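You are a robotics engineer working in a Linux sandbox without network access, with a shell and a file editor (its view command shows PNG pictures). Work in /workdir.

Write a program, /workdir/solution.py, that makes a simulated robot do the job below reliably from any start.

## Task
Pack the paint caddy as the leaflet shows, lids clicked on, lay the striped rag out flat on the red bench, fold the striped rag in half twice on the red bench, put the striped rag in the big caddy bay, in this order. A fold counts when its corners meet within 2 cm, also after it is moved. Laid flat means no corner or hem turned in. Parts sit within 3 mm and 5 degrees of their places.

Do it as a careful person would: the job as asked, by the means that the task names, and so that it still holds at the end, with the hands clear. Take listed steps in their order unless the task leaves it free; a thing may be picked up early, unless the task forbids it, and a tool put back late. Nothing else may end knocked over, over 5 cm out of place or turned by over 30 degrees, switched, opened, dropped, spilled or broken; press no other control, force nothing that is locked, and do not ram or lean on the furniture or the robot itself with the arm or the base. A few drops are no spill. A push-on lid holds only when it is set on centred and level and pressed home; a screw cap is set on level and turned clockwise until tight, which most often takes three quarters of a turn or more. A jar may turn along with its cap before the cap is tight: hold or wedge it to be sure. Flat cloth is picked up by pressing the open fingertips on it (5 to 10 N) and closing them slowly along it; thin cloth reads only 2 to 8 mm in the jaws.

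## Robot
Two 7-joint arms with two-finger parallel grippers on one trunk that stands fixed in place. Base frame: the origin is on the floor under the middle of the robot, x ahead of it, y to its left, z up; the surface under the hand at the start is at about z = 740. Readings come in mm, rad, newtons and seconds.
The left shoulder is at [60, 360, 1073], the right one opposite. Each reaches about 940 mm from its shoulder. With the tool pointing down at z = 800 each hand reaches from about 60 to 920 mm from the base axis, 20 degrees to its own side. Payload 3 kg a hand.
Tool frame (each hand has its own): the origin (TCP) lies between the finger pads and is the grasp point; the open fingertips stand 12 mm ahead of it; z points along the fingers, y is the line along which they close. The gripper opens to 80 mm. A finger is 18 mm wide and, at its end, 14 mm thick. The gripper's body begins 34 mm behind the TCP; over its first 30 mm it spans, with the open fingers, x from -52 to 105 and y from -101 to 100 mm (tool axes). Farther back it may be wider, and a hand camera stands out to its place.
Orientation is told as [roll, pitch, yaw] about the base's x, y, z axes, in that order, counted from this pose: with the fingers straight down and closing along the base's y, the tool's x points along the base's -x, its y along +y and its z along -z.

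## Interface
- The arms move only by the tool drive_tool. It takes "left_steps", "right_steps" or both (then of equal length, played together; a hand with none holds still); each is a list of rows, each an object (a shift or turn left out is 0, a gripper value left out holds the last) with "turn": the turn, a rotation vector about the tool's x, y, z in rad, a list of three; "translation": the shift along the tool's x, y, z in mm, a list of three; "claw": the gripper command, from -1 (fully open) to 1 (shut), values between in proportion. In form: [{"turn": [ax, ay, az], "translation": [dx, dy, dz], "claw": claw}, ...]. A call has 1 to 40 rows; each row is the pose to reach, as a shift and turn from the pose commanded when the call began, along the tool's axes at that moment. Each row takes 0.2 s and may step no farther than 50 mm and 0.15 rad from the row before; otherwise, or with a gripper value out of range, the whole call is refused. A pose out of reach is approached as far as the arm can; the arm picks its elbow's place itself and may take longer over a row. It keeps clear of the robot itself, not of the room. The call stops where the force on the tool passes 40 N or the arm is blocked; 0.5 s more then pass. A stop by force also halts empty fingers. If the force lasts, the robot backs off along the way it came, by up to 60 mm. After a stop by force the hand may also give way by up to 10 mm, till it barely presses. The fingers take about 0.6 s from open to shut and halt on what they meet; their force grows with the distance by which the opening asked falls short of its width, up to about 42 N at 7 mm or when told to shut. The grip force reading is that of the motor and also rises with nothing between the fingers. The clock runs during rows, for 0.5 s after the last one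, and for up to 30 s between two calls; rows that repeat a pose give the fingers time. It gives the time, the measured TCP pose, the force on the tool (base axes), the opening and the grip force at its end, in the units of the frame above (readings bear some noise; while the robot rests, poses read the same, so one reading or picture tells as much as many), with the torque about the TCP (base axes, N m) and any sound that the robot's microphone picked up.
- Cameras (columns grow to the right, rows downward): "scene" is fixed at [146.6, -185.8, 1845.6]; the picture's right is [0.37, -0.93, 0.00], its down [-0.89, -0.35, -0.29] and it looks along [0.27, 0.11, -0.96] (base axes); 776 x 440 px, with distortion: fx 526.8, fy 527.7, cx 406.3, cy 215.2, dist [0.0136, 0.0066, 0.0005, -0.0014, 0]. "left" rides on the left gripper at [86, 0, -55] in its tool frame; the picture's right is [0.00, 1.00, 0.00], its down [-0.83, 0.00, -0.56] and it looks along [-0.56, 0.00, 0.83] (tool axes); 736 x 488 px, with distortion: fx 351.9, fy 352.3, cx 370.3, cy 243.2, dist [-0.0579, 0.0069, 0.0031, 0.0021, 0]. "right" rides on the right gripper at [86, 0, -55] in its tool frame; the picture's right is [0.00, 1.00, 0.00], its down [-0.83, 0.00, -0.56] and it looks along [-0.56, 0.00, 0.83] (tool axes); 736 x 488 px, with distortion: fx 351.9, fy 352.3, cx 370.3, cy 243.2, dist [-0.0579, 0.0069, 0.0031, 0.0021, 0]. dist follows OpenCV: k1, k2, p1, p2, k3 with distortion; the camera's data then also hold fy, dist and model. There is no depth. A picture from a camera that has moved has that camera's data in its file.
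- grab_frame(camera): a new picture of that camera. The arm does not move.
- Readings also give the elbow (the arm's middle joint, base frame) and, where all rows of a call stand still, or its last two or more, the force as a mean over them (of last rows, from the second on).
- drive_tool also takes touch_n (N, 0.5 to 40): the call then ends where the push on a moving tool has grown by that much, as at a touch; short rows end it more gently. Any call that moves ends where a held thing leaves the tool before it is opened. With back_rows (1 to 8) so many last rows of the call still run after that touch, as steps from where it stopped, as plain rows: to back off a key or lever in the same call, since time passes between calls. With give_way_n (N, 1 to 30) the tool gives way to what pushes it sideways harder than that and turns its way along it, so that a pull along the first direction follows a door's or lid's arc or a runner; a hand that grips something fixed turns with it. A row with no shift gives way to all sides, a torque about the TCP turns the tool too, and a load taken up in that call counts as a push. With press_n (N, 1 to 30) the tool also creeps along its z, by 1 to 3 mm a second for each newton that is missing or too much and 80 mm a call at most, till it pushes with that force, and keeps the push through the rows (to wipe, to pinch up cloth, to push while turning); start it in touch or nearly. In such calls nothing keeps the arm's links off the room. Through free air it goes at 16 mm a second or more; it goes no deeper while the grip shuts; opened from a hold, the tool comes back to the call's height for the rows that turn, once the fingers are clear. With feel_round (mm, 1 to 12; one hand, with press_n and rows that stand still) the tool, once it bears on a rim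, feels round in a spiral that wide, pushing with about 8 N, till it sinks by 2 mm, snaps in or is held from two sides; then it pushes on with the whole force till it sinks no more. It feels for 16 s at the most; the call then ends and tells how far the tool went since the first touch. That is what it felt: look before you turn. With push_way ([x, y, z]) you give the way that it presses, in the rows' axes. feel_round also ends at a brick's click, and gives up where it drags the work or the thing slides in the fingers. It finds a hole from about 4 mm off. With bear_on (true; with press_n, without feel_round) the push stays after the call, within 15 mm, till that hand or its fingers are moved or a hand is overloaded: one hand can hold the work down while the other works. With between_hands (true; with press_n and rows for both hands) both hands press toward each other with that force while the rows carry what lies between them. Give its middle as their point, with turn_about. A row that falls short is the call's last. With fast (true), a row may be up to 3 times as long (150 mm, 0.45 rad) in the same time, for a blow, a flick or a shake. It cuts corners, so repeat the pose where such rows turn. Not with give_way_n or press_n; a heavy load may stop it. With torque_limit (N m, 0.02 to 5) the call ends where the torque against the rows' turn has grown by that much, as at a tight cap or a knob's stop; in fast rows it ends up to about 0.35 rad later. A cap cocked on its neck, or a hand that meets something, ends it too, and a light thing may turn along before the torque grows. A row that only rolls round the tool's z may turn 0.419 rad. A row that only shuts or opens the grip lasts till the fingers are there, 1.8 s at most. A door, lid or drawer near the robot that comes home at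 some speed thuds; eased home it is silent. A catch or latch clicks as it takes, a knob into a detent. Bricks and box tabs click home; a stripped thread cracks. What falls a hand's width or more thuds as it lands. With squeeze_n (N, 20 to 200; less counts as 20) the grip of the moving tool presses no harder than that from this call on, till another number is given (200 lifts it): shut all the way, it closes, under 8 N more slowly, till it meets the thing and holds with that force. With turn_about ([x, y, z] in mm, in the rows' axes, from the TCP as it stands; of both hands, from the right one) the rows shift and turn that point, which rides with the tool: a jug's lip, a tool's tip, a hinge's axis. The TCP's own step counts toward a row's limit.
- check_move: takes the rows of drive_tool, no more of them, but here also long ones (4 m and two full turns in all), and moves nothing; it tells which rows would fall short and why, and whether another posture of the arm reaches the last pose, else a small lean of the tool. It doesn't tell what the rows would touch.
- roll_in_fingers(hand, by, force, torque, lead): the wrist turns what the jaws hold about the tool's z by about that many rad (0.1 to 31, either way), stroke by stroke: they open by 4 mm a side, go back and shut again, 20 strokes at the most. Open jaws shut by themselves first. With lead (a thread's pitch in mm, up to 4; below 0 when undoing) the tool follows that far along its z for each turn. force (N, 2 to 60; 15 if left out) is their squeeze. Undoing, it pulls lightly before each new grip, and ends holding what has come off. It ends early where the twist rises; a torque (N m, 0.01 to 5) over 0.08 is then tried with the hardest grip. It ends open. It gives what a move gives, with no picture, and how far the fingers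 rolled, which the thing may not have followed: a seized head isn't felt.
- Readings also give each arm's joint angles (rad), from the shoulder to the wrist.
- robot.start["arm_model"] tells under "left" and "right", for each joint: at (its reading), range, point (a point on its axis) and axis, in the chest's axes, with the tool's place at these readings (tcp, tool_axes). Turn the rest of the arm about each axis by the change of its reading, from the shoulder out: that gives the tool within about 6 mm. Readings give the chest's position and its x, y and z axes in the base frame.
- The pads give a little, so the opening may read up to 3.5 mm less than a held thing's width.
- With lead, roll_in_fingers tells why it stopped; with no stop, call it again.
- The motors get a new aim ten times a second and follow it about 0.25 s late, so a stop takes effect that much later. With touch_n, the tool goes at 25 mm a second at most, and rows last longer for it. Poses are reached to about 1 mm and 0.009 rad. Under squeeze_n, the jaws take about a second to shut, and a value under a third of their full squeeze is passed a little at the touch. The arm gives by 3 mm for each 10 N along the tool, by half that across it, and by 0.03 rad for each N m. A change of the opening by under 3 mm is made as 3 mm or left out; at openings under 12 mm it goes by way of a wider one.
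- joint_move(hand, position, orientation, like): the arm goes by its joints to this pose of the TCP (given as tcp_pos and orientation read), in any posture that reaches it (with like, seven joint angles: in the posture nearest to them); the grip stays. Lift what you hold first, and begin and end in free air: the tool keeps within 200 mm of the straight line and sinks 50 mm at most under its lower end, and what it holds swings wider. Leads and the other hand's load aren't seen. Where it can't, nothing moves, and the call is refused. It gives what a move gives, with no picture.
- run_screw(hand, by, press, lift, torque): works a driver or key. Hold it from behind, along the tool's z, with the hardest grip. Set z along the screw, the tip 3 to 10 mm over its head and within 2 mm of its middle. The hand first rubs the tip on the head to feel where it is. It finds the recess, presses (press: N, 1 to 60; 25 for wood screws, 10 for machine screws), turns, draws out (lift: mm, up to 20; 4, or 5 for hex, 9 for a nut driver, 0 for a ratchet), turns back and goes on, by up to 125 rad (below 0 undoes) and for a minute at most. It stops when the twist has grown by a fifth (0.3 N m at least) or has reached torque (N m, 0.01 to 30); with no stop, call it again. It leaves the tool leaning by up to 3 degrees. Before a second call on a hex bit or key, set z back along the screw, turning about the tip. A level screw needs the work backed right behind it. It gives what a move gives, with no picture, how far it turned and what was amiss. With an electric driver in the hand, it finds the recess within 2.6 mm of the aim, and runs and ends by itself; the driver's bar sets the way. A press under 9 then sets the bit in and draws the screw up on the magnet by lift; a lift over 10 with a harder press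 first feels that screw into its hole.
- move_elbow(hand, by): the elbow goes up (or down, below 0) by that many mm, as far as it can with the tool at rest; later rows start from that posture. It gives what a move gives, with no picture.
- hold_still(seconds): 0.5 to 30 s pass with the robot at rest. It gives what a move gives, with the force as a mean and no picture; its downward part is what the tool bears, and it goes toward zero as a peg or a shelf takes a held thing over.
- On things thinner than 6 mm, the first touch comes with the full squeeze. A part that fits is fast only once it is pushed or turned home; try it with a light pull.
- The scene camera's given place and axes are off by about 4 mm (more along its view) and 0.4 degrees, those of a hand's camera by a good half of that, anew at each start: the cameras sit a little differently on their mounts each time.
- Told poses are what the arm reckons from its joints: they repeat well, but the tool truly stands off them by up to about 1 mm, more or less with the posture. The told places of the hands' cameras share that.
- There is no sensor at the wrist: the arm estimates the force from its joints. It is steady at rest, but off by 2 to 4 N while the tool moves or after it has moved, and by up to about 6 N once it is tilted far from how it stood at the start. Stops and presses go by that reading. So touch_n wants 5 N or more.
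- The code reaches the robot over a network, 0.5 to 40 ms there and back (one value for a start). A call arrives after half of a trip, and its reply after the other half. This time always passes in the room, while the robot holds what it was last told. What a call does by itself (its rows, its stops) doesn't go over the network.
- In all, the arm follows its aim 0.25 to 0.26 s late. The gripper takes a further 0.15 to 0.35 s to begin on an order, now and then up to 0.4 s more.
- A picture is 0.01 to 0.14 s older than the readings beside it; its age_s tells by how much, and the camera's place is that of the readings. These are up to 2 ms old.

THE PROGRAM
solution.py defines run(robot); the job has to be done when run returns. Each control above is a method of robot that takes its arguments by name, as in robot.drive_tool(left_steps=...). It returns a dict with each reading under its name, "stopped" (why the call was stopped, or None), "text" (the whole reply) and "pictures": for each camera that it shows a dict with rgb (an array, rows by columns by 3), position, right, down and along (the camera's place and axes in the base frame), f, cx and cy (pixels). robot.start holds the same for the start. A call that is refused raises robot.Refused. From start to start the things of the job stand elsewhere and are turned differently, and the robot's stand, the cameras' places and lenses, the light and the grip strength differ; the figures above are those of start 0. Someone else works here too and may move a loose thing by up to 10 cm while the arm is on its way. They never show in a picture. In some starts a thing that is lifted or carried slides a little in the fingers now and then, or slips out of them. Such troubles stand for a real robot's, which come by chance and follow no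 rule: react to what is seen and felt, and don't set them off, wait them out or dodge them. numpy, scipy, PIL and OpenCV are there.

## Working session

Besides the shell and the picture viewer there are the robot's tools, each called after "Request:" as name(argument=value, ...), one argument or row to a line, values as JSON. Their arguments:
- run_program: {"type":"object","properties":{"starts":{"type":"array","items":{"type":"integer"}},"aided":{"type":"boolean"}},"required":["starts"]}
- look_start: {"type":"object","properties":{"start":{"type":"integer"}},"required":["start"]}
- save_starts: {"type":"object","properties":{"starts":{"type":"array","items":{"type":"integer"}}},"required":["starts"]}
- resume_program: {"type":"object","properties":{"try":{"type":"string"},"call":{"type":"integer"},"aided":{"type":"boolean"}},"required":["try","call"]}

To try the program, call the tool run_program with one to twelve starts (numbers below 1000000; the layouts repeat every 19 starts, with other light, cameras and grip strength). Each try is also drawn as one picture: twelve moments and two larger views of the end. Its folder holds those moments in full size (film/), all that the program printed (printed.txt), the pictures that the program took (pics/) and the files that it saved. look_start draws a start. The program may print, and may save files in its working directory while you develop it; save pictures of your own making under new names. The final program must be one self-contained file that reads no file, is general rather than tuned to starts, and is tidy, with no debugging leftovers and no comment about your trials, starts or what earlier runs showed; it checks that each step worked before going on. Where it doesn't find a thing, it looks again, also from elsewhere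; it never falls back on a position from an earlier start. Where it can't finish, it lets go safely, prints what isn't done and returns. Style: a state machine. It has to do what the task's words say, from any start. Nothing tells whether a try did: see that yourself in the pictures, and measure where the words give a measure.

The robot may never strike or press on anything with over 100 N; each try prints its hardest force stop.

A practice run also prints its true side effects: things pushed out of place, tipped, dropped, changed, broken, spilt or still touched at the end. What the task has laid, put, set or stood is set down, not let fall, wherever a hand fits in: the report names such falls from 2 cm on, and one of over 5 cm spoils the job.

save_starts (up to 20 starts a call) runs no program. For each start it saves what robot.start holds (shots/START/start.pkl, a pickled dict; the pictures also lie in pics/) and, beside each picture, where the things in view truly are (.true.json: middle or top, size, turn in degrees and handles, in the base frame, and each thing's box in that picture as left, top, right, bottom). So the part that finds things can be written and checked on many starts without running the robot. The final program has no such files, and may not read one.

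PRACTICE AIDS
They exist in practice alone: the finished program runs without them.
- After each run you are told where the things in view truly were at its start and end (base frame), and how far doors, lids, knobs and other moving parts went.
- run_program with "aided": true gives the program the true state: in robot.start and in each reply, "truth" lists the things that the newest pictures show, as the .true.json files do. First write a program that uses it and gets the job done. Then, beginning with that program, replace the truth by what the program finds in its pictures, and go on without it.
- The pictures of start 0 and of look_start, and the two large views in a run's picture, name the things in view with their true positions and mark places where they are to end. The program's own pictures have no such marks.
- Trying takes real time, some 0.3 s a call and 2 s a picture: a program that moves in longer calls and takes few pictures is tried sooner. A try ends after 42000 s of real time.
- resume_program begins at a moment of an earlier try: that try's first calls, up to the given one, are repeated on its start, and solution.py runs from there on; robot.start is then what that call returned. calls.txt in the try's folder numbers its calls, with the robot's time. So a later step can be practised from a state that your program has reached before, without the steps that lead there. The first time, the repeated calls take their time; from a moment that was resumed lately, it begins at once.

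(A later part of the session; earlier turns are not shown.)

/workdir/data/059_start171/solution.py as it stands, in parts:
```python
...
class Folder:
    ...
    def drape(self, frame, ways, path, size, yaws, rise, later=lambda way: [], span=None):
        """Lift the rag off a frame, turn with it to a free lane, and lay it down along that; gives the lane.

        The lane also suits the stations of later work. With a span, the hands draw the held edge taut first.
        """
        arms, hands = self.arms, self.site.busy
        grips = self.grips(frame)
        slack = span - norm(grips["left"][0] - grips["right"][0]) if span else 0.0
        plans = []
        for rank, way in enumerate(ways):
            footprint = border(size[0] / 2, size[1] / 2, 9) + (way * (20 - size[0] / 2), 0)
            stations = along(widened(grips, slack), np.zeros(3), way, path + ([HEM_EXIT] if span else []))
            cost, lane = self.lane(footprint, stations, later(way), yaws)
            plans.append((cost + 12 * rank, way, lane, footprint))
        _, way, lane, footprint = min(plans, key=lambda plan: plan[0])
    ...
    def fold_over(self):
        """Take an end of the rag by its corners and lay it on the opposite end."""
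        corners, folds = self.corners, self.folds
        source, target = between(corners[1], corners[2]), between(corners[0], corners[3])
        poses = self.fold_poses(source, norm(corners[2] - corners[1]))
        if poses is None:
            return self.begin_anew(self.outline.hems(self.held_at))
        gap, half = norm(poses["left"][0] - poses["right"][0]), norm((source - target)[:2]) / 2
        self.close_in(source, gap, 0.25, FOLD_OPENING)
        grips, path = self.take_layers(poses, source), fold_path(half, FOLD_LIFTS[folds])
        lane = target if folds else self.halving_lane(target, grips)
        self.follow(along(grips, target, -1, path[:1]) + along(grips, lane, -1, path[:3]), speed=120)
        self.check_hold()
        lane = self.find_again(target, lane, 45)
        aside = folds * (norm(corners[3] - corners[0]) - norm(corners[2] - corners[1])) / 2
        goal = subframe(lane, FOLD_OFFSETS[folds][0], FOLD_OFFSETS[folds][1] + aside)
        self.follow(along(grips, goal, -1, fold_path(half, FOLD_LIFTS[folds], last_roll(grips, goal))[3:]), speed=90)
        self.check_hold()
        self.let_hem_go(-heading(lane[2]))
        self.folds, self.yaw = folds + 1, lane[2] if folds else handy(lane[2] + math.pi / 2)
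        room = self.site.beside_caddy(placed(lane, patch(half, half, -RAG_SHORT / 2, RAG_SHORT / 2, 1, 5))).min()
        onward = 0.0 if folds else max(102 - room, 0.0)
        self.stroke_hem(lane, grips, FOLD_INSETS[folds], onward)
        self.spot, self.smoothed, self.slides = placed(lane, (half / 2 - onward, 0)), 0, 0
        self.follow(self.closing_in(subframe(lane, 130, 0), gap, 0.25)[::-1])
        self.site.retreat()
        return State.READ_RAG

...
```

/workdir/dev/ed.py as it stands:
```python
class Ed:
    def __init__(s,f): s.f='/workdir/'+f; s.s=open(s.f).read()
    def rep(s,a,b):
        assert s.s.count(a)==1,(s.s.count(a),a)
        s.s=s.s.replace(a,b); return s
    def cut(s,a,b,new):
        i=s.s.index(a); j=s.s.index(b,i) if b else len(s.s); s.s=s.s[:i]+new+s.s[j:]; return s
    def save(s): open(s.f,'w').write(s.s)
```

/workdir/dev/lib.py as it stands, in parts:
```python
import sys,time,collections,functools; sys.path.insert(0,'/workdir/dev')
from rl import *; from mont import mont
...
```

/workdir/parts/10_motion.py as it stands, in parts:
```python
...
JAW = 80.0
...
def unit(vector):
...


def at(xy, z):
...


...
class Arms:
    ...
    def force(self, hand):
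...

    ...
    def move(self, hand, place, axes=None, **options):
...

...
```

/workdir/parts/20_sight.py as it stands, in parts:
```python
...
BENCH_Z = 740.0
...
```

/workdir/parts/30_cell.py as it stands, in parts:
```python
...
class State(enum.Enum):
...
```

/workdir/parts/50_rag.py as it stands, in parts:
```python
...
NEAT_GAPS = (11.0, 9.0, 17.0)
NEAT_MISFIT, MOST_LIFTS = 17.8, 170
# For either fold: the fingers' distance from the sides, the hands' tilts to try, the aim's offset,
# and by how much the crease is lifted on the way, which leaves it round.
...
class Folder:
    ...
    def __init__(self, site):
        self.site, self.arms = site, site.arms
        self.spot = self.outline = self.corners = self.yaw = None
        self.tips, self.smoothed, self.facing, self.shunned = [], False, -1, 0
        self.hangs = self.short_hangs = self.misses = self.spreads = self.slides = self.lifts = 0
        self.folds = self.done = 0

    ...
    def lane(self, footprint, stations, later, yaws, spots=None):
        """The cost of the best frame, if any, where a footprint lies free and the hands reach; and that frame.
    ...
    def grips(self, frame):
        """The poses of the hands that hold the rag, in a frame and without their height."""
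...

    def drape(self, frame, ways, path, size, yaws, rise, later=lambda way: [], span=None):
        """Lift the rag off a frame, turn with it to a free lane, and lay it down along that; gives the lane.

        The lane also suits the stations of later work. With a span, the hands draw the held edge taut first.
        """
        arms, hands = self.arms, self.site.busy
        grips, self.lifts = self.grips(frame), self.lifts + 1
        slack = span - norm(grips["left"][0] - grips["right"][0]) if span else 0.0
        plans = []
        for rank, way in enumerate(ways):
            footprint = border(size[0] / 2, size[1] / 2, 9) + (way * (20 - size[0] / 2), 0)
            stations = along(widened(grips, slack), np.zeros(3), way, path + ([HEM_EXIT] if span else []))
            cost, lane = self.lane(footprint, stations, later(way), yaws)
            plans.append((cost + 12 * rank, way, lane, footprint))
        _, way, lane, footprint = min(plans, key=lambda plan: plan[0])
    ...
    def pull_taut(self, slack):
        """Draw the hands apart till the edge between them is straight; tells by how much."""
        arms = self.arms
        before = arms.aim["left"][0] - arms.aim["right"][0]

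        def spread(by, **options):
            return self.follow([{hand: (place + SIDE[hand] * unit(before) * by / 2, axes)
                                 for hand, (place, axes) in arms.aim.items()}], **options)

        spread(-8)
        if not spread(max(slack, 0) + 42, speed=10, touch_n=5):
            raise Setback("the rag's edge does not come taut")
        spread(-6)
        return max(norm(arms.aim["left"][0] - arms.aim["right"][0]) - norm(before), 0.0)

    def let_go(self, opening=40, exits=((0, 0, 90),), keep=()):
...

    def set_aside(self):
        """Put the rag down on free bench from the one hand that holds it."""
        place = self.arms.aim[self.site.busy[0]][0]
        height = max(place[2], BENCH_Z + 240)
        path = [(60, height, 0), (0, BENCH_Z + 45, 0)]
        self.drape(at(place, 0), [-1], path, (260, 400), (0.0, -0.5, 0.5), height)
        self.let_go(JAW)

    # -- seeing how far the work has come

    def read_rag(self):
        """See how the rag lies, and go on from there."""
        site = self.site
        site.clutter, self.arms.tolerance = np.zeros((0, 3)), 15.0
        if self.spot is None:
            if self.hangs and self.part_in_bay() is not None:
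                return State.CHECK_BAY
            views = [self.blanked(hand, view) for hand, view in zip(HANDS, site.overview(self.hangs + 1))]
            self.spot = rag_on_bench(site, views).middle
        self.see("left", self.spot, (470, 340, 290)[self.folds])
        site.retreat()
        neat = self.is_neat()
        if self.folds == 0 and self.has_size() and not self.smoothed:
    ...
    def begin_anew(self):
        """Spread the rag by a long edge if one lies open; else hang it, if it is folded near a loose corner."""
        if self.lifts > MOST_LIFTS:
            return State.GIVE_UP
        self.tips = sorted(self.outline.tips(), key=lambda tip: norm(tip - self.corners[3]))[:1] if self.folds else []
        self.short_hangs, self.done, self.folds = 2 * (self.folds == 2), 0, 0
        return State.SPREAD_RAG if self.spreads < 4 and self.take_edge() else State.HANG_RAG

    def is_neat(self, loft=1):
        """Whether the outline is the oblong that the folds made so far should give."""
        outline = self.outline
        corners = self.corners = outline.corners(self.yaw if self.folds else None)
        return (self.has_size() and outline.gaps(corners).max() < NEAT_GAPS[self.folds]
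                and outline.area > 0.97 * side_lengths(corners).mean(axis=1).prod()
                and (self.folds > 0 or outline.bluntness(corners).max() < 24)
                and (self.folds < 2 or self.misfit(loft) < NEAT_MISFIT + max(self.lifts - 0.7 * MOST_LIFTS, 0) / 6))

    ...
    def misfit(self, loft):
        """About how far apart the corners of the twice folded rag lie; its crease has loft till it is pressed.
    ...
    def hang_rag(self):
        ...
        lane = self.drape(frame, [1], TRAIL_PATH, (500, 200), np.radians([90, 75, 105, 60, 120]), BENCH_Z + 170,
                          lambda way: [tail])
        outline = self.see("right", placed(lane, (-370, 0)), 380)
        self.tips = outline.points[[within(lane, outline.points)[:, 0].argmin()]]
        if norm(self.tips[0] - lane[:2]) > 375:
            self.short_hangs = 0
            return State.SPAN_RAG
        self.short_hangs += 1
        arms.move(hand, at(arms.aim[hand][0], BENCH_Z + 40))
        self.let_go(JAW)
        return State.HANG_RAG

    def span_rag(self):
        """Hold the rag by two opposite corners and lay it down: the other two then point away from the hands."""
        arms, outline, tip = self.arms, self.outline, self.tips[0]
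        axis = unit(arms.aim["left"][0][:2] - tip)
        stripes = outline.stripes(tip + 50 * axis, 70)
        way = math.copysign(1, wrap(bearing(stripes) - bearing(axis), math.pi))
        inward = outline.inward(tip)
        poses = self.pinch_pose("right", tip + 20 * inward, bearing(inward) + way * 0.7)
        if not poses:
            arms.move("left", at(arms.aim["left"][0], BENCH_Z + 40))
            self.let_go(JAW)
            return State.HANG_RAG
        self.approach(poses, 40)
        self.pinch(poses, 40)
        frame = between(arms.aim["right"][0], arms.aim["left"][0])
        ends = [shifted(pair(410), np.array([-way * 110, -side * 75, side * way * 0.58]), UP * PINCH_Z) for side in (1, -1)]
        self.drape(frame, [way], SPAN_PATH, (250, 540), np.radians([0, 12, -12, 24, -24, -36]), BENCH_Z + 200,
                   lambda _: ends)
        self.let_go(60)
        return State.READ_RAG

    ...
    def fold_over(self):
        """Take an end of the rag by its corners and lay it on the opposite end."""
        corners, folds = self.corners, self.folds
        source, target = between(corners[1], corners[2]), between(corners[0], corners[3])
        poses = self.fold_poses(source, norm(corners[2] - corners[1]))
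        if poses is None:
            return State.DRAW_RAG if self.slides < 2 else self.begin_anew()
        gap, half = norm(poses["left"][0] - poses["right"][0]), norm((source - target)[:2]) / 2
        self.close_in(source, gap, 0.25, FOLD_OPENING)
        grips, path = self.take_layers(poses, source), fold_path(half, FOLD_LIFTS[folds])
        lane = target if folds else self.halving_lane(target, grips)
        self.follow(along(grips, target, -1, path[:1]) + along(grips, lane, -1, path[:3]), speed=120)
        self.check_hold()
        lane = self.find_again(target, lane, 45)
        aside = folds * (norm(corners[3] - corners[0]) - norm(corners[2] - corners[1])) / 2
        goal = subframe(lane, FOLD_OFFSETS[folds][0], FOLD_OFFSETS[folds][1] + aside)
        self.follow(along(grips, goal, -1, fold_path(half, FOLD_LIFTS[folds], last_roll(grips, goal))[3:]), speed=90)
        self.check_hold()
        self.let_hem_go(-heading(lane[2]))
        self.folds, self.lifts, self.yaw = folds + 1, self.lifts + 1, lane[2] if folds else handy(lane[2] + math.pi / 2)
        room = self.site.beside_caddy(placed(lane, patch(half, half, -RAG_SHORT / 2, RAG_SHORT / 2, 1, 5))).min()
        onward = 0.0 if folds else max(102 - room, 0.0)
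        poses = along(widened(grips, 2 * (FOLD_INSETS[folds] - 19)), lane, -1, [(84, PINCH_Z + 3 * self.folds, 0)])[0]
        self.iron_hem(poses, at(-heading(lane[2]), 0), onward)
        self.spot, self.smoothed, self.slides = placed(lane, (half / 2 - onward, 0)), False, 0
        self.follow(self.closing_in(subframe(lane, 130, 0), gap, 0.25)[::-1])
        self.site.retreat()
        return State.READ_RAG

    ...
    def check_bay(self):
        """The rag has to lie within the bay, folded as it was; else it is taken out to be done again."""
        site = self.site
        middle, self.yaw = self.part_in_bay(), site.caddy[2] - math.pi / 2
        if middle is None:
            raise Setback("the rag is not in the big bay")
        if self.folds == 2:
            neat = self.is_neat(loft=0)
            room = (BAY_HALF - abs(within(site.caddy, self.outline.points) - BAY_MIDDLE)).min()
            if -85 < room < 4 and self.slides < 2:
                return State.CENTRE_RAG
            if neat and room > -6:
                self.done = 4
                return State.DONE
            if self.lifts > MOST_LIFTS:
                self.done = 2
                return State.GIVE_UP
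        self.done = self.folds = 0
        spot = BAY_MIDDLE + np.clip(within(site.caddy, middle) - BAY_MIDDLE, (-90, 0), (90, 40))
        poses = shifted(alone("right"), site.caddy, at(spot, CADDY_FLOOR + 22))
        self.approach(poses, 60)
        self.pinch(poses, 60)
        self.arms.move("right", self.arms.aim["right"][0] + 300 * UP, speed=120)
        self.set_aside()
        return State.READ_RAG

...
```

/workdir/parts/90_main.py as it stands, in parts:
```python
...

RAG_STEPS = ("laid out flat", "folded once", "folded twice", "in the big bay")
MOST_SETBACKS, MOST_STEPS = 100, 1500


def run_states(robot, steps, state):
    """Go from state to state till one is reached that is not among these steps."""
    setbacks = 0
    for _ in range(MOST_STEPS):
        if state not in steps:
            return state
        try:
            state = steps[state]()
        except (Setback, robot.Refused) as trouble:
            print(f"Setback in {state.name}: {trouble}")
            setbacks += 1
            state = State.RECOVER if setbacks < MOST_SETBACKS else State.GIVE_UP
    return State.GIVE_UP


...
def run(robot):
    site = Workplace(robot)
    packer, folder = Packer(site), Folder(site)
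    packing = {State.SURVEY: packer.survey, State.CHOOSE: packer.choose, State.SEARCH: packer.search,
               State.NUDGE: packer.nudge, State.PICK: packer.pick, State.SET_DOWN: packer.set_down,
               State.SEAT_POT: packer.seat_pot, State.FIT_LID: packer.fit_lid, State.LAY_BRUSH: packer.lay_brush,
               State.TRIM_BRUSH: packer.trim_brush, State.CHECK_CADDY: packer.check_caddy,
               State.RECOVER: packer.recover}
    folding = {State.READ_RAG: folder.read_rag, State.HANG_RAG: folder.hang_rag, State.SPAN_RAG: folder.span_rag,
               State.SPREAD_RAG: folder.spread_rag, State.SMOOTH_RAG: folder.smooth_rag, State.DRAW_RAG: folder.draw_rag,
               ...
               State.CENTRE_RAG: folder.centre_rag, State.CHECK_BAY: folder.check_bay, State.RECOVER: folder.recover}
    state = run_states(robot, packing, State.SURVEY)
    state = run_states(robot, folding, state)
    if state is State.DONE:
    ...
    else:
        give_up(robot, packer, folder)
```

```bash
cd /workdir && cat > /tmp/p65.py <<'EOF'
import sys; sys.path.insert(0, '/workdir/dev')
from ed import Ed
e = Ed('parts/50_rag.py')
e.rep("NEAT_MISFIT, MOST_LIFTS = 17.8, 170\n",
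      "NEAT_MISFIT, MOST_MISFIT = 17.8, 20.0\n# Seconds after which the rag is not begun anew.\nPATIENCE = 9000.0\n")
e.rep("self.spreads = self.slides = self.lifts = 0", "self.spreads = self.slides = 0")
e.rep("grips, self.lifts = self.grips(frame), self.lifts + 1", "grips = self.grips(frame)")
e.rep("""        if not spread(max(slack, 0) + 42, speed=10, touch_n=5):
            raise""", """        stopped = spread(max(slack, 0) + 42, speed=10, touch_n=5)
        if not stopped and abs((arms.force("left") - arms.force("right")) @ unit(before)) < 6:
            raise""")
e.rep("""    # -- seeing how far the work has come

""", """    # -- seeing how far the work has come

    def spent(self):
        \"\"\"The share of the time allowed that has passed.\"\"\"
        return self.arms.reading["time"] / PATIENCE

""")
e.rep("""        if self.lifts > MOST_LIFTS:
            return State.GIVE_UP
        self.tips""", """        if self.spent() > 1:
            self.done = min(self.done, self.folds)
            return State.GIVE_UP
        self.tips""")
e.rep("""        \"\"\"Whether the outline is the oblong that the folds made so far should give.\"\"\"
""", """        \"\"\"Whether the outline is the oblong that the folds made so far should give; less strictly as time runs out.\"\"\"
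""")
e.rep("NEAT_MISFIT + max(self.lifts - 0.7 * MOST_LIFTS, 0) / 6))", "NEAT_MISFIT + 28 * max(self.spent() - 0.7, 0)))")
e.rep("""        arms.move(hand, at(arms.aim[hand][0], BENCH_Z + 40))
        self.let_go(JAW)
        return State.HANG_RAG

    def span_rag""", """        return self.lay_back()

    def lay_back(self):
        \"\"\"Lower the trailed rag and let it go, to hang it by its other end.\"\"\"
        self.arms.move("left", at(self.arms.aim["left"][0], BENCH_Z + 40))
        self.let_go(JAW)
        return State.HANG_RAG if self.spent() < 1 else State.GIVE_UP

    def span_rag""")
e.rep("""            arms.move("left", at(arms.aim["left"][0], BENCH_Z + 40))
            self.let_go(JAW)
            return State.HANG_RAG
""", """            return self.lay_back()
""")
e.rep("self.folds, self.lifts, self.yaw = folds + 1, self.lifts + 1, lane[2]", "self.folds, self.yaw = folds + 1, lane[2]")
e.rep("""            if neat and room > -6:
                self.done = 4
                return State.DONE
            if self.lifts > MOST_LIFTS:
                self.done = 2
                return State.GIVE_UP
""", """            if neat and room > -6 and self.misfit(loft=0) < MOST_MISFIT:
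                return State.DONE
            if (neat and room > -6) or self.spent() > 1:
                self.done = 2
                return State.GIVE_UP
""")
e.save()
e = Ed('parts/90_main.py')
e.rep('''RAG_STEPS = ("laid out flat", "folded once", "folded twice", "in the big bay")
MOST_SETBACKS, MOST_STEPS = 100, 1500


def run_states(robot, steps, state):''', '''RAG_STEPS = ("laid out flat", "folded once", "folded twice, corner on corner", "neatly in the big bay")
MOST_SETBACKS, MOST_STEPS = 100, 1500
# What a picture that shows nothing useful may raise when it is measured.
UNREADABLE = (ValueError, IndexError, cv2.error)


def run_states(site, steps, state):''')
e.rep('''        try:
            state = steps[state]()
        except (Setback, robot.Refused) as trouble:
            print(f"Setback in {state.name}: {trouble}")
''', '''        print(f"{site.arms.reading['time']:5.0f} s: {state.name}")
        try:
            state = steps[state]()
        except (Setback, site.robot.Refused, *UNREADABLE) as trouble:
            print(f"Setback: {trouble}")
''')
e.rep("state = run_states(robot, packing, State.SURVEY)\n    state = run_states(robot, folding, state)",
      "state = run_states(site, packing, State.SURVEY)\n    state = run_states(site, folding, state)")
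e.save()
EOF
python3 /tmp/p65.py && cat dev/spy.py dev/tail.py && sed -n 1,300p parts/40_pack.py
```

```text
import pickle as _pk, time as _tm
class Spy:
    def __init__(s, robot):
        s._r = robot; s.start = robot.start; s.Refused = robot.Refused; s.n = 0; s.log = []; s.truth = {}; s.t0=_tm.time()
        s._note(robot.start)
    def _note(s, r):
        for t in r.get('truth') or []: s.truth[t['name']] = t
    def __getattr__(s, name):
        def call(**kw):
            t = _tm.time()
            try: r = getattr(s._r, name)(**kw)
            except s.Refused as e:
                print('  REFUSED', name, e); raise
            s.n += 1; s._note(r)
            d = {k: v for k, v in r.items() if k != 'pictures'}
            d['call'] = name; d['kw'] = kw; d['n'] = s.n
            d['cams'] = {c: {k: v for k, v in p.items() if k != 'rgb'} for c, p in (r.get('pictures') or {}).items()}
            with open('log.pkl', 'ab') as f: _pk.dump(d, f)
            if name in ('drive_tool', 'joint_move', 'hold_still', 'move_elbow'):
                hs = [h for h in ('left', 'right') if h + '_steps' in kw or kw.get('hand') == h] or ['left', 'right']
                known = ('time', 'left_', 'right_', 'chest', 'left joints', 'right joints')
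                extra = [l for l in r['text'].split('\n') if not l.startswith(known)]
                o = {k: v for k, v in kw.items() if not k.endswith('_steps')}
                print(f"  #{s.n} t={r['time']} r={_tm.time()-t:.1f}", *[f"{h[0].upper()}{len(kw.get(h+'_steps',[]))} {r[h+'_tcp_pos']} o{r[h+'_orientation']} F{r[h+'_contact_force']} w{r[h+'_gripper_width']}" for h in hs], o or '', extra or '')
            elif name == 'grab_frame': print(f"  #{s.n} pic {kw['camera']}")
            else: print(f"  #{s.n} {name} {r['text'][:200]}")
            return r
        return call

_run = run
def run(robot):
    spy = Spy(robot)
    try: _run(spy)
    except Exception:
        import traceback; print('CRASH', ' | '.join(l.strip()[:110] for l in traceback.format_exc().splitlines() if l.strip(' ~^'))[-700:])
    print('real', round(_tm.time() - spy.t0)); print(' ' * 3000)


# ---------------------------------------------------------------- packing the caddy

PARTS = [(kind, paint) for kind in SIZES for paint in PAINTS] + [("brush", None)]
GRIP_POINT = {"pot": np.array([0, 0, 16.0]), "lid": np.array([0, 0, 6.5]), "brush": np.array([-22, 0, 7.5])}
GRIP_WIDTH = {"pot": 52.0, "lid": 58.0, "brush": 16.0}
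OPEN_WIDTH = {"pot": JAW, "lid": JAW, "brush": 44.0}
LEANS = (0.0, 0.1, -0.1, 0.2, -0.2, 0.3, -0.3, 0.4, -0.4, 0.5)
SPIRAL = [(0, 0), (0, 0), (1.8, 0), (-1.8, 0), (0, 1.8), (0, -1.8), (3.5, 0), (-3.5, 0)]


def title(name):
    return " ".join(word for word in name[::-1] if word)


def tool_for(load, middle, yaw, axis=UP):
    """The tool's pose that brings a held thing's middle to a place, and its axis to a direction."""
    axes = attitude(yaw)
    now = axes @ load.axes[:, 2]
    axes = turned(unit(np.cross(now, axis)) * math.acos(np.clip(now @ axis, -1, 1))) @ axes
    return middle - axes @ load.middle, axes


def on_its_side(kind, paint, middle, yaw):
    return Thing(kind, paint, middle, turned(UP * yaw) @ turned([0, math.pi / 2, 0]))


class Packer:
    """The states that put pots, lids and brush into the caddy, in the leaflet's order."""

    def __init__(self, site):
        self.site, self.arms = site, site.arms
        self.name = self.hand = self.load = None
        self.surveys = itertools.count()
        self.doubtful = set()
        self.tried = []

    # -- finding things

    def spot(self, views, name, middle, reach):
        """A thing that stands as it should, near this place in some pictures."""
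        kind, paint = name
        if kind == "brush":
            z = self.site.ground(middle) if reach < 200 else BENCH_Z
            pose, score = find_pattern(views, BRUSH_PATTERN, z + 14, middle, reach)
            return Thing(kind, paint, at(pose, z + 8), turned(UP * pose[2])) if score > 0.45 else None
        best, top, z = None, 0.5 if kind == "pot" else 0.62, BENCH_Z + 0.7 * SIZES[kind][1]
        for view, xy in [(view, xy) for view in views for xy in paint_spots(view, paint, z, middle, reach)]:
            if not self.site.on_bench(xy, -10) or best and norm(best.middle[:2] - xy) < 25:
                continue
            fits, ground = {}, self.site.ground(xy)
            for shape, (_, height) in SIZES.items():
                guess = view.onto(view.project(at(xy, z)), ground + 0.7 * height)[0]
                guess = Thing(shape, paint, at(guess, ground + height / 2))
                whole = [v for v in views if v is view or (v.classes_at(guess.outline()) != HIDDEN).mean() > 0.9]
                likeness = Likeness(whole, guess, 66, 2.0)
                thing, score = likeness.fit(guess, shifts(8, *LEVEL), 4)
                fits[shape] = score / len(whole), likeness.quality(thing), thing
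            score, quality, thing = fits[kind]
            if score >= max(fit[0] for fit in fits.values()) and quality > top:
                best, top = thing, quality
        return best

    def hide_packed(self, view):
        for name in self.site.packed:
            view.hide(self.site.goal(name).outline())
        for x, _ in HOLES.values():
            view.hide(placed(self.site.caddy, [at(xy, CADDY_TOP) for xy in patch(x - 25, x + 25, -48, -26, 2, 2)]))
        return view

    def overviews(self, count):
        return [view for _ in range(count) for view in self.site.overview(next(self.surveys))]

    def survey(self):
        site = self.site
        views = self.overviews(2)
        if not site.find_furniture(views):
            raise Setback("the bench, the caddy or the leaflet is not to be seen")
        wanted = [name for name in PARTS if name not in site.packed]
        site.things = {name: thing for name in wanted if (thing := self.spot(views, name, site.bench, 700))}
        self.doubtful |= set(wanted) - set(site.things)
        site.map_bench(views)
        for hand in HANDS[::-1]:
            if hand not in site.mounts:
                site.calibrate_camera(hand)
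        return State.CHOOSE

    def choose(self):
        site = self.site
        left = [name for name in PARTS if name not in site.packed]
        if not left:
            return State.CHECK_CADDY
        step = [name for name in left if name[0] == left[0][0]]

        def order(name):
            if name in self.doubtful:
                return -1.0
            if 0.0 not in self.leans_at_goal(name):
                return 0.0
            return norm(site.things[name].middle - SHOULDER["right"])

        self.name = min(step, key=order)
        return State.SEARCH if self.name in self.doubtful else State.PICK

    def likely_spots(self, views):
        """A few places, well apart, where the thing may lie; first those on which the pictures agree best."""
        site, (kind, paint), z = self.site, self.name, BENCH_Z + 22

        def paint_shown(xy):
            seen = np.array([view.classes_at(Grid(xy, 32, 2.0).level(z)) for view in views])
            return (seen == PAINTS[paint]).sum() / ((seen != HIDDEN).sum() + seen[0].size)

        if kind == "brush":
            poses = [find_pattern([view], BRUSH_PATTERN, z + 6, site.bench, 700) for view in views]
            seeds = [(score, pose[:2]) for pose, score in poses]
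        else:
            seeds = [(paint_shown(xy), xy) for view in views for xy in paint_spots(view, paint, z, site.bench, 700)]
        spots = []
        for _, xy in sorted(seeds, key=lambda seed: -seed[0]):
            if site.on_bench(xy, -5) and all(norm(xy - spot) > 45 for spot in spots):
                spots.append(xy)
        return spots[:3]

    def search(self):
        """Find a thing that was dropped or lost from sight, however it lies."""
        site, kind = self.site, self.name[0]
        others = [thing for name, thing in site.things.items() if name != self.name and name not in self.doubtful]

        def blanked(view):
            for other in others:
                view.hide(other.outline())
            return self.hide_packed(view)

        for xy in self.likely_spots([blanked(view) for view in self.overviews(3)]):
            hand = min(HANDS, key=lambda h: abs(stretch(h, at(xy, BENCH_Z)) - 380))
            outward = bearing(xy - SHOULDER[hand][:2])
            views = [blanked(site.look_at(hand, at(xy, BENCH_Z + 28), 290, attitude(outward, pitch, roll)))
                     for pitch, roll in ((0.75, 0.5), (0.75, -0.5), (0.05, 0.0))]
            thing = self.brush_as_it_lies(views, xy) if kind == "brush" else self.round_as_it_lies(views, xy)
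            if thing:
                site.things[self.name] = thing
                self.doubtful.discard(self.name)
                goal = site.goal(self.name)
                if kind == "brush" and self.in_slot(thing):
                    return State.TRIM_BRUSH
                if kind == "pot" and norm(thing.middle - goal.middle) < 4 and thing.tilt < 0.1:
                    return self.packed()
                return State.NUDGE if norm(self.off_the_wall(thing)) > 10 and len(self.tried) < 6 else State.PICK
        raise Setback(f"the {title(self.name)} is not to be seen")

    def round_as_it_lies(self, views, xy):
        kind, paint = self.name
        (radius, height), ground = SIZES[kind], self.site.ground(xy)
        standing = Thing(kind, paint, at(xy, ground + height / 2))
        guesses = [standing] + [on_its_side(kind, paint, at(xy, ground + radius), k * math.pi / 4) for k in range(8)]
        if kind == "pot":
            guesses.append(standing.moved(np.zeros(3), [math.pi, 0, 0]))
        likeness = Likeness(views, standing, 85, 2.5)
        thing, _ = max((likeness.fit(guess, shifts(12, *np.eye(3)) + turns(0.3, *np.eye(3)), 3) for guess in guesses),
                       key=lambda fit: fit[1])
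        likeness = Likeness(views, thing, 56, 1.2)
        thing, _ = likeness.fit(thing, shifts(3, *np.eye(3)) + turns(0.08, *np.eye(3)), 3)
        if likeness.quality(thing) < 0.55:
            return None
        axis = thing.axes[:, 2] * (-1 if kind == "lid" and thing.axes[2, 2] < 0 else 1)
        tilt = math.acos(np.clip(axis[2], -1, 1))
        resting = round(tilt / (math.pi / 2)) * math.pi / 2
        tilt = resting if abs(tilt - resting) < 0.15 else tilt
        return Thing(kind, paint, thing.middle, turned(UP * bearing(axis)) @ turned([0, tilt, 0]))

    @staticmethod
    def brush_as_it_lies(views, xy):
        def score(change):
            trial = thing.moved(change[:3], change[3:])
            return sum(weight * table[view.classes_at(trial.middle + np.column_stack(
                [points, np.full(len(points), 6.0)]) @ trial.axes.T)].mean()
                       for view in views for points, table, weight in BRUSH_PATTERN)

        (pose, _), z = max(((find_pattern(views, BRUSH_PATTERN, z + 6, xy, 60), z)
                            for z in BENCH_Z + np.arange(8, 90, 12)), key=lambda found: found[0][1])
        thing = Thing("brush", None, at(pose, z), turned(UP * pose[2]))
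        change, top = climb(score, np.zeros(6), shifts(6, *np.eye(3)) + turns(0.12, UP, thing.axes[:, 1]), 4)
        whole = len(views) * sum(weight for _, _, weight in BRUSH_PATTERN)
        return thing.moved(change[:3], change[3:]) if top > 0.45 * whole else None

    def in_slot(self, brush):
        goal = self.site.goal(brush.name)
        off = (brush.middle - goal.middle) @ goal.axes
        return abs(off[1]) < 9 and abs(off[2]) < 6 and brush.axes[:, 0] @ goal.axes[:, 0] > 0.985

    def off_the_wall(self, thing):
        """The shift that makes room for the fingers round a thing that has fallen into the big bay."""
        caddy = self.site.caddy
        if self.site.ground(thing.middle) != CADDY_FLOOR or thing.kind == "pot" and thing.tilt < 0.7:
            return np.zeros(3)
        local, free = within(caddy, thing.middle[:2]) - BAY_MIDDLE, BAY_HALF - (70, 82)
        return at(placed(caddy, BAY_MIDDLE + np.clip(local, -free, free)) - thing.middle[:2], 0)

    def nudge(self):
        """Slide a thing under the fingertips away from the walls of the big bay."""
        site, arms, thing = self.site, self.arms, self.site.things[self.name]
        axes = attitude(site.caddy[2], 0.0, -0.2)
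        place = at(thing.middle, thing.outline()[:, 2].max()) - TIP * axes[:, 2]
        self.tried.append(("right", place, axes))
        self.doubtful.add(self.name)
        site.go("right", site.lifted(place + 10 * UP, axes, 0), axes, opening=0)
        if not arms.move("right", at(place, CADDY_FLOOR + 16), touch_n=5):
            raise Setback(f"the {title(self.name)} is not under the fingers")
        arms.move("right", arms.aim["right"][0] + self.off_the_wall(thing), speed=30, press_n=5)
        arms.move("right", arms.aim["right"][0] + 60 * UP)
        return State.SEARCH

    # -- planning grips

    def leans_at_goal(self, name):
        """The leans of the right hand with which it can put a thing in its place."""
        goal = self.site.goal(name)
        place = goal.middle + goal.axes @ GRIP_POINT[name[0]]
        leans = [lean for lean in LEANS if all(
            in_reach("right", place + UP * rise, attitude(self.site.caddy[2], lean)) for rise in (0, 40, 90))]
        return [lean for lean in leans if abs(lean - leans[0]) < 0.11]

    def best_grip(self, hand, thing, leans, spare=0.0):
        """The clearest pose in which a hand can take a thing, leaning by one of these angles."""
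        points = self.site.obstacles(thing.name)
        points = np.vstack([points[np.linalg.norm((points - thing.middle)[:, :2], axis=1) < 260], np.zeros(3)])
        opening, best, top = OPEN_WIDTH[thing.kind], None, -np.inf
        spins = (0.0,) if thing.kind == "brush" else np.arange(32) * math.pi / 16
        for lean in leans:
            for spin in spins:
                axes = thing.axes @ attitude(spin, lean)
                place = thing.middle + thing.axes @ (GRIP_POINT[thing.kind] * (abs(lean) < 1))
                rise = self.site.ground(thing.middle) + 2 - lowest_of_hand(place, axes, opening)
                if thing.middle[2] > self.site.ground(thing.middle) and rise > 0:
                    place = place + UP * rise
                if axes[2, 2] > -0.45 or rise > 9 and thing.middle[2] > self.site.ground(thing.middle):
                    continue
                if not (in_reach(hand, place, axes, spare) and in_reach(hand, place + 90 * UP, axes)):
                    continue
                room = clearance(place, axes, opening, points)
                merit = min(room, 12) - 30 * abs(lean) - 3 * abs(angles(hand, place, axes)[0][0])
                merit -= 8 * sum(h == hand and norm(p - place) < 25 and norm(turn_between(a, axes)) < 0.4
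                                 for h, p, a in self.tried)
                if merit > top and (room > 0 or thing.tilt < 0.7 or abs(lean) > 1):
                    best, top = (place, axes), merit
        return best

    def plan(self, thing):
        """Which hand takes a thing and how, and whether it can go straight to its place from there."""
        failures = sum(hand == "right" and norm(place - thing.middle) < 45 for hand, place, _ in self.tried)
        nearer = sorted(HANDS, key=lambda hand: stretch(hand, thing.middle))
        if thing.tilt < 0.7 and thing.middle[1] < 260 and (failures < 2 or nearer[0] == "right"):
            grip = self.best_grip("right", thing, self.leans_at_goal(thing.name), 15)
            if grip:
                return "right", grip, True
        reverse = Thing(thing.kind, thing.paint, thing.middle - 44 * thing.axes[:, 0], thing.axes @ turned(UP * math.pi))
        ways = [(thing, LEANS), (thing, (-0.55, -0.65)), (thing, (-1.57, -1.3, -1.1, -2.1, -2.5, -2.6))]
        for shape, leans in [(thing, LEANS), (reverse, LEANS)] if thing.kind == "brush" else ways:
            for hand in nearer:
                grip = self.best_grip(hand, shape, leans)
                if grip and (grip[1][2, 2] < -0.9 or self.arms.allows(hand, self.site.way(hand, *grip))):
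                    return hand, grip, False
        raise Setback(f"the {title(thing.name)} is out of reach")

    # -- taking and carrying

    def pick(self):
        site, arms, name = self.site, self.arms, self.name
        kind = name[0]
        for _ in range(5):
            thing = site.things[name]
            hand, (place, axes), direct = self.plan(thing)
            rise = thing.outline()[:, 2].max() + 16 + TIP - place[2] + (45 if kind == "brush" else 0)
            self.tried.append((hand, place, axes))
            site.go(hand, site.lifted(place + UP * rise, axes, OPEN_WIDTH[kind]), axes, opening=OPEN_WIDTH[kind])
            seen = self.see_again(hand, thing)
            if seen is None:
                self.tried.pop()
                self.look_around(hand, thing)
                continue
            site.things[name] = seen
            turn = seen.axes @ thing.axes.T
            place, axes = seen.middle + turn @ (place - thing.middle), turn @ axes
            arms.move(hand, site.lifted(at(place, seen.outline()[:, 2].max() + 4 + TIP), axes, OPEN_WIDTH[kind]), axes)
            if arms.move(hand, place, touch_n=9) and arms.place(hand)[2] > place[2] + 4:
                raise Setback(f"the fingers met something on their way to the {title(name)}")
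            if len(self.tried) < 4 and not self.between_fingers(hand, seen):
                self.look_around(hand, seen)
                continue
            arms.jaws([hand], [GRIP_WIDTH[kind] + 4, max(GRIP_WIDTH[kind] - 10, 0)])
            self.hand, self.load = hand, seen.held(*arms.pose(hand))
            self.load.middle[1] -= (self.load.middle + self.load.axes @ GRIP_POINT[kind])[1]
            self.check_grip()
            self.tried.pop()
            del site.things[name]
            return {"pot": State.SEAT_POT, "lid": State.FIT_LID, "brush": State.LAY_BRUSH}[kind] if direct else State.SET_DOWN
        raise Setback(f"the {title(name)} was not where it had been seen")

    def see_again(self, hand, thing):
```

```bash
cd /workdir && sed -n 300,602p parts/40_pack.py
```

```text
    def see_again(self, hand, thing):
        """The thing as a close picture shows it, if it still lies about where it did."""
        view = self.site.look(hand)
        if thing.kind == "brush":
            z, yaw = thing.middle[2], bearing(thing.axes[:, 0])
            pose, score = match_pattern([view], BRUSH_PATTERN, z + 6, thing.middle, 12,
                                        yaw + np.radians(np.arange(-5, 5.1, 0.5)), 1.0)
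            if thing.tilt > 0.06:
                return thing if score > 0.2 else None
            pose, _, agreement = fit_edges(view, pose, BRUSH_EDGES + [0, 0, z, 0, 0])
            seen = Thing("brush", None, at(pose, z), turned(UP * pose[2]))
            return seen if score > 0.45 and agreement > 0.6 and norm(seen.middle - thing.middle) < 11 else None
        likeness = Likeness([view], thing, 62, 1.6)
        seen, _ = likeness.fit(thing, shifts(4, *LEVEL), 2)
        seen, agreement = seen.snapped(view, shifts(1, *LEVEL))
        sure = likeness.quality(seen) > 0.45 and agreement > 0.35
        return seen if sure and norm(seen.middle - thing.middle) < 14 else None

    def between_fingers(self, hand, thing):
        view = self.site.look(hand)
        if thing.kind == "brush":
            handle = thing.middle + np.outer(np.linspace(-70, -10, 12), thing.axes[:, 0]) + 5 * UP
            ferrule = view.classes_at(thing.middle + np.outer([29, 32, 35], thing.axes[:, 0]) + 7 * UP)
            return (view.classes_at(handle) == RED).mean() > 0.4 or (ferrule == WHITE).any() or fit_edges(
                view, np.array([*thing.middle[:2], bearing(thing.axes[:, 0])]),
                BRUSH_EDGES + [0, 0, thing.middle[2], 0, 0])[1][1] > 10
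        seen, agreement = thing.snapped(view, shifts(1, *LEVEL))
        return agreement > 0.3 and norm(seen.middle - thing.middle) < 4.5

    def look_around(self, hand, thing):
        """Rise and look for a thing that is no longer where it was."""
        outward = bearing(thing.middle - SHOULDER[hand])
        view = self.site.look_at(hand, thing.middle + at(40 * heading(outward), 0), 370, attitude(outward, 0.2))
        seen = self.spot([self.hide_packed(view)], thing.name, thing.middle, 150)
        if seen is None:
            raise Setback(f"the {title(thing.name)} is no longer where it was")
        self.site.things[thing.name] = seen

    def holding(self):
        return self.load is not None and -5 < self.arms.width(self.hand) - GRIP_WIDTH[self.load.kind] < 5

    def check_grip(self):
        if not self.holding():
            raise Setback(f"the {title(self.name)} is not in the fingers")

    def see_load(self, view):
        """Note from a picture how a pot or lid sits in the fingers; it may have slid."""
        self.check_grip()
        place, axes = self.arms.pose(self.hand)
        thing = self.load.carried(place, axes)
        if thing.kind == "brush":
            return thing
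        freedoms = shifts(1, *axes.T) + turns(0.02, axes[:, 1])
        seen, agreement = thing.snapped(view, freedoms)
        if agreement < 0.7 or norm(seen.middle - thing.middle) > 6:
            steps = shifts(4, axes[:, 0], axes[:, 2], view.axes[2]) + turns(0.1, axes[:, 1])
            likeness = Likeness([view], thing, 72, 1.5)
            guesses = [likeness.fit(thing.moved(slide * axes[:, 2], np.zeros(3)), steps, 3)[0] for slide in (0, 10, 20)]
            guesses += [thing.moved(*np.split(sign * 1.5 * step, 2)) for step in steps for sign in (-1, 1)]
            seen, agreement = max([(seen, agreement)] + [guess.snapped(view, freedoms) for guess in guesses],
                                  key=lambda fit: fit[1] + likeness.quality(fit[0]))
        level, level_agreement = thing.snapped(view, shifts(1, *LEVEL))
        if level_agreement > agreement - 0.08:
            seen, agreement = level, level_agreement
        if agreement > 0.45:
            self.load = seen.held(place, axes)
        return self.load.carried(place, axes)

    def release(self, rise):
        place = self.arms.aim[self.hand][0]
        self.arms.jaws([self.hand], [min(self.arms.width(self.hand) + (8 if self.name[0] == "brush" else 20), JAW)])
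        self.load = None
        self.arms.move(self.hand, place + UP * rise)

    def resting_poses(self):
        """Free places on the bench, the best first, where the held thing can be put for its next grip."""
        site, hand, load = self.site, self.hand, self.load
        grid, kind = site.grid, load.kind
        free = site.bare.copy()
        if hand == "left":
            seen = site.look("right").classes_at(grid.level(BENCH_Z))
            in_sight = ndimage.distance_transform_edt(ndimage.binary_closing(np.isin(seen, BARE))) * grid.cell
        else:
            in_sight = np.zeros(free.shape)
        for thing in site.things.values():
            free[tuple(np.round((thing.outline()[:, :2] - grid.origin) / grid.cell).astype(int).T)] = False
        room = ndimage.distance_transform_edt(free & (site.beside_caddy(grid.xy) > 6)) * grid.cell
        spans = {h: stretch(h, grid.level(BENCH_Z + 20)) for h in HANDS}
        merit = np.minimum(room, 140 if kind == "brush" else 77) + 0.4 * np.minimum(in_sight, 40) - 0.05 * abs(spans["right"] - 450)
        for _, place, _ in self.tried:
            merit -= 30 * (np.linalg.norm(grid.xy - place[:2], axis=2) < 50)
        merit[(room < 42) | (spans[hand] > WRIST_FAR + 30) | (site.beside_leaflet(grid.xy) < 110)] = -np.inf
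        upright = load.axes[2, 2] < -0.7
        while merit.max() > -np.inf:
            xy = grid.xy[np.unravel_index(merit.argmax(), merit.shape)]
            merit[np.linalg.norm(grid.xy - xy, axis=2) < 25] = -np.inf
            for yaw in (0.0, -0.6, 0.6, -1.2, 1.2, -1.8, 1.8, -2.4, 2.4, 3.1):
                if upright:
                    height = BRUSH_THICK if kind == "brush" else SIZES[kind][1]
                    place, axes = tool_for(load, at(xy, BENCH_Z + height / 2), yaw)
                else:
                    axis = unit(at(attitude(yaw) @ load.axes[:, 2], 0))
                    place, axes = tool_for(load, at(xy, BENCH_Z + SIZES[kind][0]), yaw, axis)
                thing = load.carried(place, axes)
                if not (in_reach(hand, place, axes, 10) and in_reach(hand, place + 90 * UP, axes)
                        and grid.read(room, thing.outline()).min() > 10
                        and clearance(place, axes, OPEN_WIDTH[kind], site.obstacles()) > 6):
                    continue
                if upright:
                    if xy[1] < 250 and self.best_grip("right", thing, self.leans_at_goal(thing.name), 25):
                        yield place, axes
                    if kind != "brush":
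                        break
                elif any(stretch(h, thing.middle) < 520 and thing.axes[:2, 2] @ unit(xy - SHOULDER[h][:2]) > 0.85
                         and self.best_grip(h, thing, (-0.55,), 25) for h in HANDS):
                    yield place, axes

    def set_down(self):
        """Put the held thing on the bench, where it can be gripped as its place in the caddy needs."""
        site, arms, hand = self.site, self.arms, self.hand
        for place, axes in self.resting_poses():
            self.tried.append((hand, place, axes))
            aim = self.load.carried(place, axes)
            site.go(hand, place + 34 * UP, axes, self.load)
            self.see_load(site.look(hand))
            place, axes = tool_for(self.load, aim.middle, bearing(axes[:, 1]) - math.pi / 2, aim.axes[:, 2])
            above = arms.aim[hand][0]
            touched = arms.travel({hand: [(above, axes), (at(above, place[2] - 12), axes)]}, speed=15, touch_n=6)
            if touched and arms.place(hand)[2] < place[2] + 5 * len(self.tried) ** 2:
                self.tried.pop()
                site.things[self.name] = aim
                self.release(aim.outline()[:, 2].max() + 15 + TIP - arms.place(hand)[2])
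                return State.PICK
            raise Setback(f"the {title(self.name)} did not come to rest on the bench")
        raise Setback(f"there is no room to set the {title(self.name)} down")

    # -- putting things in their places

    def bring_over(self, rise, offset=(0, 0)):
        """Hold the thing this high over its place, as a close picture shows both; gives the pose that seats it."""
        site, arms = self.site, self.arms

        def seat():
            goal = site.goal(self.name)
            skew = bearing(FINGERS_DOWN @ self.load.axes[:, 0]) if self.name[0] == "brush" else 0.0
            return tool_for(self.load, goal.middle + goal.axes @ at(offset, 0), site.caddy[2] - skew)

        unmoved = False
        for _ in range(4):
            place, axes = seat()
            if norm((place - arms.aim["right"][0])[:2]) > 8:
                site.go("right", place + UP * rise, axes, self.load)
            else:
                arms.travel({"right": [(at(arms.aim["right"][0], place[2] + rise), axes), (place + UP * rise, axes)]})
            view = site.look("right")
            if site.confirm_caddy(view, self.see_load(view)) or unmoved:
                return seat()
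            unmoved = self.find_caddy_again() < 2.5
        raise Setback("the caddy is not where it had been seen")

    def find_caddy_again(self):
        """Rise over the big bay to see the whole caddy; tells how far it has moved."""
        site, before = self.site, self.site.caddy
        place = at(placed(before, (-20, 70)), BENCH_Z + 330)
        place[0] = np.clip(place[0] + 40, 450, 640)
        self.arms.travel({"right": self.arms.route("right", place, self.arms.aim["right"][1], BENCH_Z + 170)})
        view = site.look("right")
        if self.load:
            view.hide(self.load.carried(*self.arms.pose("right")).outline())
        for name in site.packed:
            view.hide(site.goal(name).outline())
        pose, score = find_pattern([view], CADDY_PATTERN, CADDY_TOP, before, 160)
        if score < 0.3:
            raise Setback("the caddy is not to be seen")
        pose = fit_edges(view, pose, CADDY_EDGES)[0]
        moved = norm((pose - before) * (1, 1, 150))
        if moved > 2.5:
            site.caddy = pose
        return moved

    def lower(self, place, axes, start, touch):
        """Line up over a pose and go down till something is felt; tells how far above the pose that was."""
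        arms = self.arms
        for height in (start + 2, start):
            here, aim = arms.place("right"), arms.aim["right"][0]
            if height > start or norm((place - here)[:2]) > 0.7:
                arms.move("right", at(aim + place - here, place[2] + height), axes)
        arms.move("right", at(arms.aim["right"][0], place[2] - 8), touch_n=touch)
        self.check_grip()
        return arms.place("right")[2] - place[2]

    def seat_pot(self):
        for attempt, offset in enumerate(SPIRAL):
            if attempt == 2:
                self.find_caddy_again()
            place, axes = self.bring_over(44, offset)
            if self.lower(place, axes, 35, 8) < 6:
                self.release(60)
                if not self.is_in_place(self.site.look("right"), self.name):
                    self.doubtful.add(self.name)
                    raise Setback(f"the {title(self.name)} does not show in its hole")
                return self.packed()
        raise Setback(f"the {title(self.name)} does not go into its hole")

    def fit_lid(self):
        arms = self.arms
        arms.heard = ""
        for attempt, offset in enumerate(SPIRAL):
            if attempt == 2:
                self.find_caddy_again()
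            place, axes = self.bring_over(24, offset)
            above = self.lower(place, axes, 16, 6)
            if above < -6:
                raise Setback(f"there is no pot under the {title(self.name)}")
            for force in (16, 22, 30) if above < 6.5 else ():
                with contextlib.suppress(Setback):
                    if not self.clicked():
                        arms.jaws(["right"], [None] * 3, press_n=force)
            if self.clicked():
                state = self.packed()
                self.release(40)
                return state
        raise Setback(f"the {title(self.name)} does not click on")

    def clicked(self):
        return "snap" in self.arms.heard or "click" in self.arms.heard

    def lay_brush(self):
        """The fingers are wider than the slot, so they let go with their tips at its rim."""
        place, axes = self.bring_over(38)
        rim = CADDY_TOP + 0.5 - lowest_of_hand(place, axes, GRIP_WIDTH["brush"])
        self.lower(place + UP * (rim + 8), axes, 2, 6)
        self.release(50)
        return State.TRIM_BRUSH

    def trim_brush(self):
        """Measure how the brush lies in its slot, and slide it to its place under a fingertip."""
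        site, arms = self.site, self.arms
        site.things.pop(self.name, None)
        self.doubtful.add(self.name)
        for _ in range(6):
            goal = site.goal(self.name)
            view = site.look_at("right", goal.middle + goal.axes @ (25, 15, 0), 270, attitude(site.caddy[2], 0.5))
            if not site.confirm_caddy(view):
                self.find_caddy_again()
                continue
            pose, score = match_pattern([view], BRUSH_PATTERN, goal.middle[2] + 6, goal.middle, 36,
                                        site.caddy[2] + np.radians(np.arange(-8, 8.1, 0.5)), 1.0)
            pose, _, agreement = fit_edges(view, pose, BRUSH_EDGES + [0, 0, goal.middle[2], 0, 0])
            off, skew = within(site.caddy, pose[:2]) - SLOT_MIDDLE, wrap(pose[2] - site.caddy[2])
            if score < 0.6 or agreement < 0.4 or abs(off[1]) > 9:
                raise Setback("the brush does not lie in its slot")
            if norm(off) < 1.9 and abs(skew) < math.radians(2.5):
                return self.packed()
            lengthwise = abs(off[0]) > max(abs(off[1]), 40 * abs(skew))
            spot = 42.0 if lengthwise or abs(off[1] + 42 * skew) > 0.6 * abs(off[1] - 68 * skew) else -68.0
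            shift = goal.axes @ ((-off[0], 0, 0) if lengthwise else (0, -off[1] - spot * skew, 0))
            axes = attitude(site.caddy[2], self.leans_at_goal(("lid", "green" if spot < 0 else "yellow"))[0])
            place = at(placed(pose, (spot, 0)), CADDY_TOP) - TIP * axes[:, 2]
            site.go("right", place + 14 * UP, axes, opening=0)
            arms.move("right", place - 8 * UP, touch_n=5)
            arms.move("right", arms.aim["right"][0] + shift + 0.4 * unit(shift), speed=10, press_n=5)
            arms.move("right", arms.aim["right"][0] + 50 * UP)
        raise Setback("the brush does not come to its place")

    def is_in_place(self, view, name):
        goal = self.site.goal(name)
        seen, agreement = goal.snapped(view, shifts(1, *LEVEL), CADDY_TOP + 2)
        return agreement > 0.35 and norm(seen.middle - goal.middle) < 3.5

    def packed(self):
        self.site.packed.add(self.name)
        self.site.things.pop(self.name, None)
        self.doubtful.discard(self.name)
        self.tried.clear()
        return State.CHOOSE

    def check_caddy(self):
        site = self.site
        view = site.look_at("right", at(placed(site.caddy, (30, -60)), CADDY_TOP), 340, attitude(site.caddy[2], 0.45))
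        if not site.confirm_caddy(view):
            raise Setback("the caddy has moved")
        amiss = {("lid", paint) for paint in PAINTS if not self.is_in_place(view, ("lid", paint))}
        if amiss:
            raise Setback("not seen in place: " + ", ".join(map(title, amiss)))
        return State.READ_RAG

    def recover(self):
        """After a setback: put down what is still held, else rise clear and look at everything anew."""
        if self.holding():
            self.arms.move(self.hand, self.arms.aim[self.hand][0] + 25 * UP)
            return State.SET_DOWN
        if self.load is not None:
            self.doubtful.add(self.name)
            self.load = None
        self.site.retreat()
        return State.SURVEY

    def let_go(self):
        """Lower what is still held till it rests on something, and open the fingers."""
        if self.holding():
            self.arms.move(self.hand, at(self.arms.aim[self.hand][0], BENCH_Z), touch_n=6)
            self.release(70)
```

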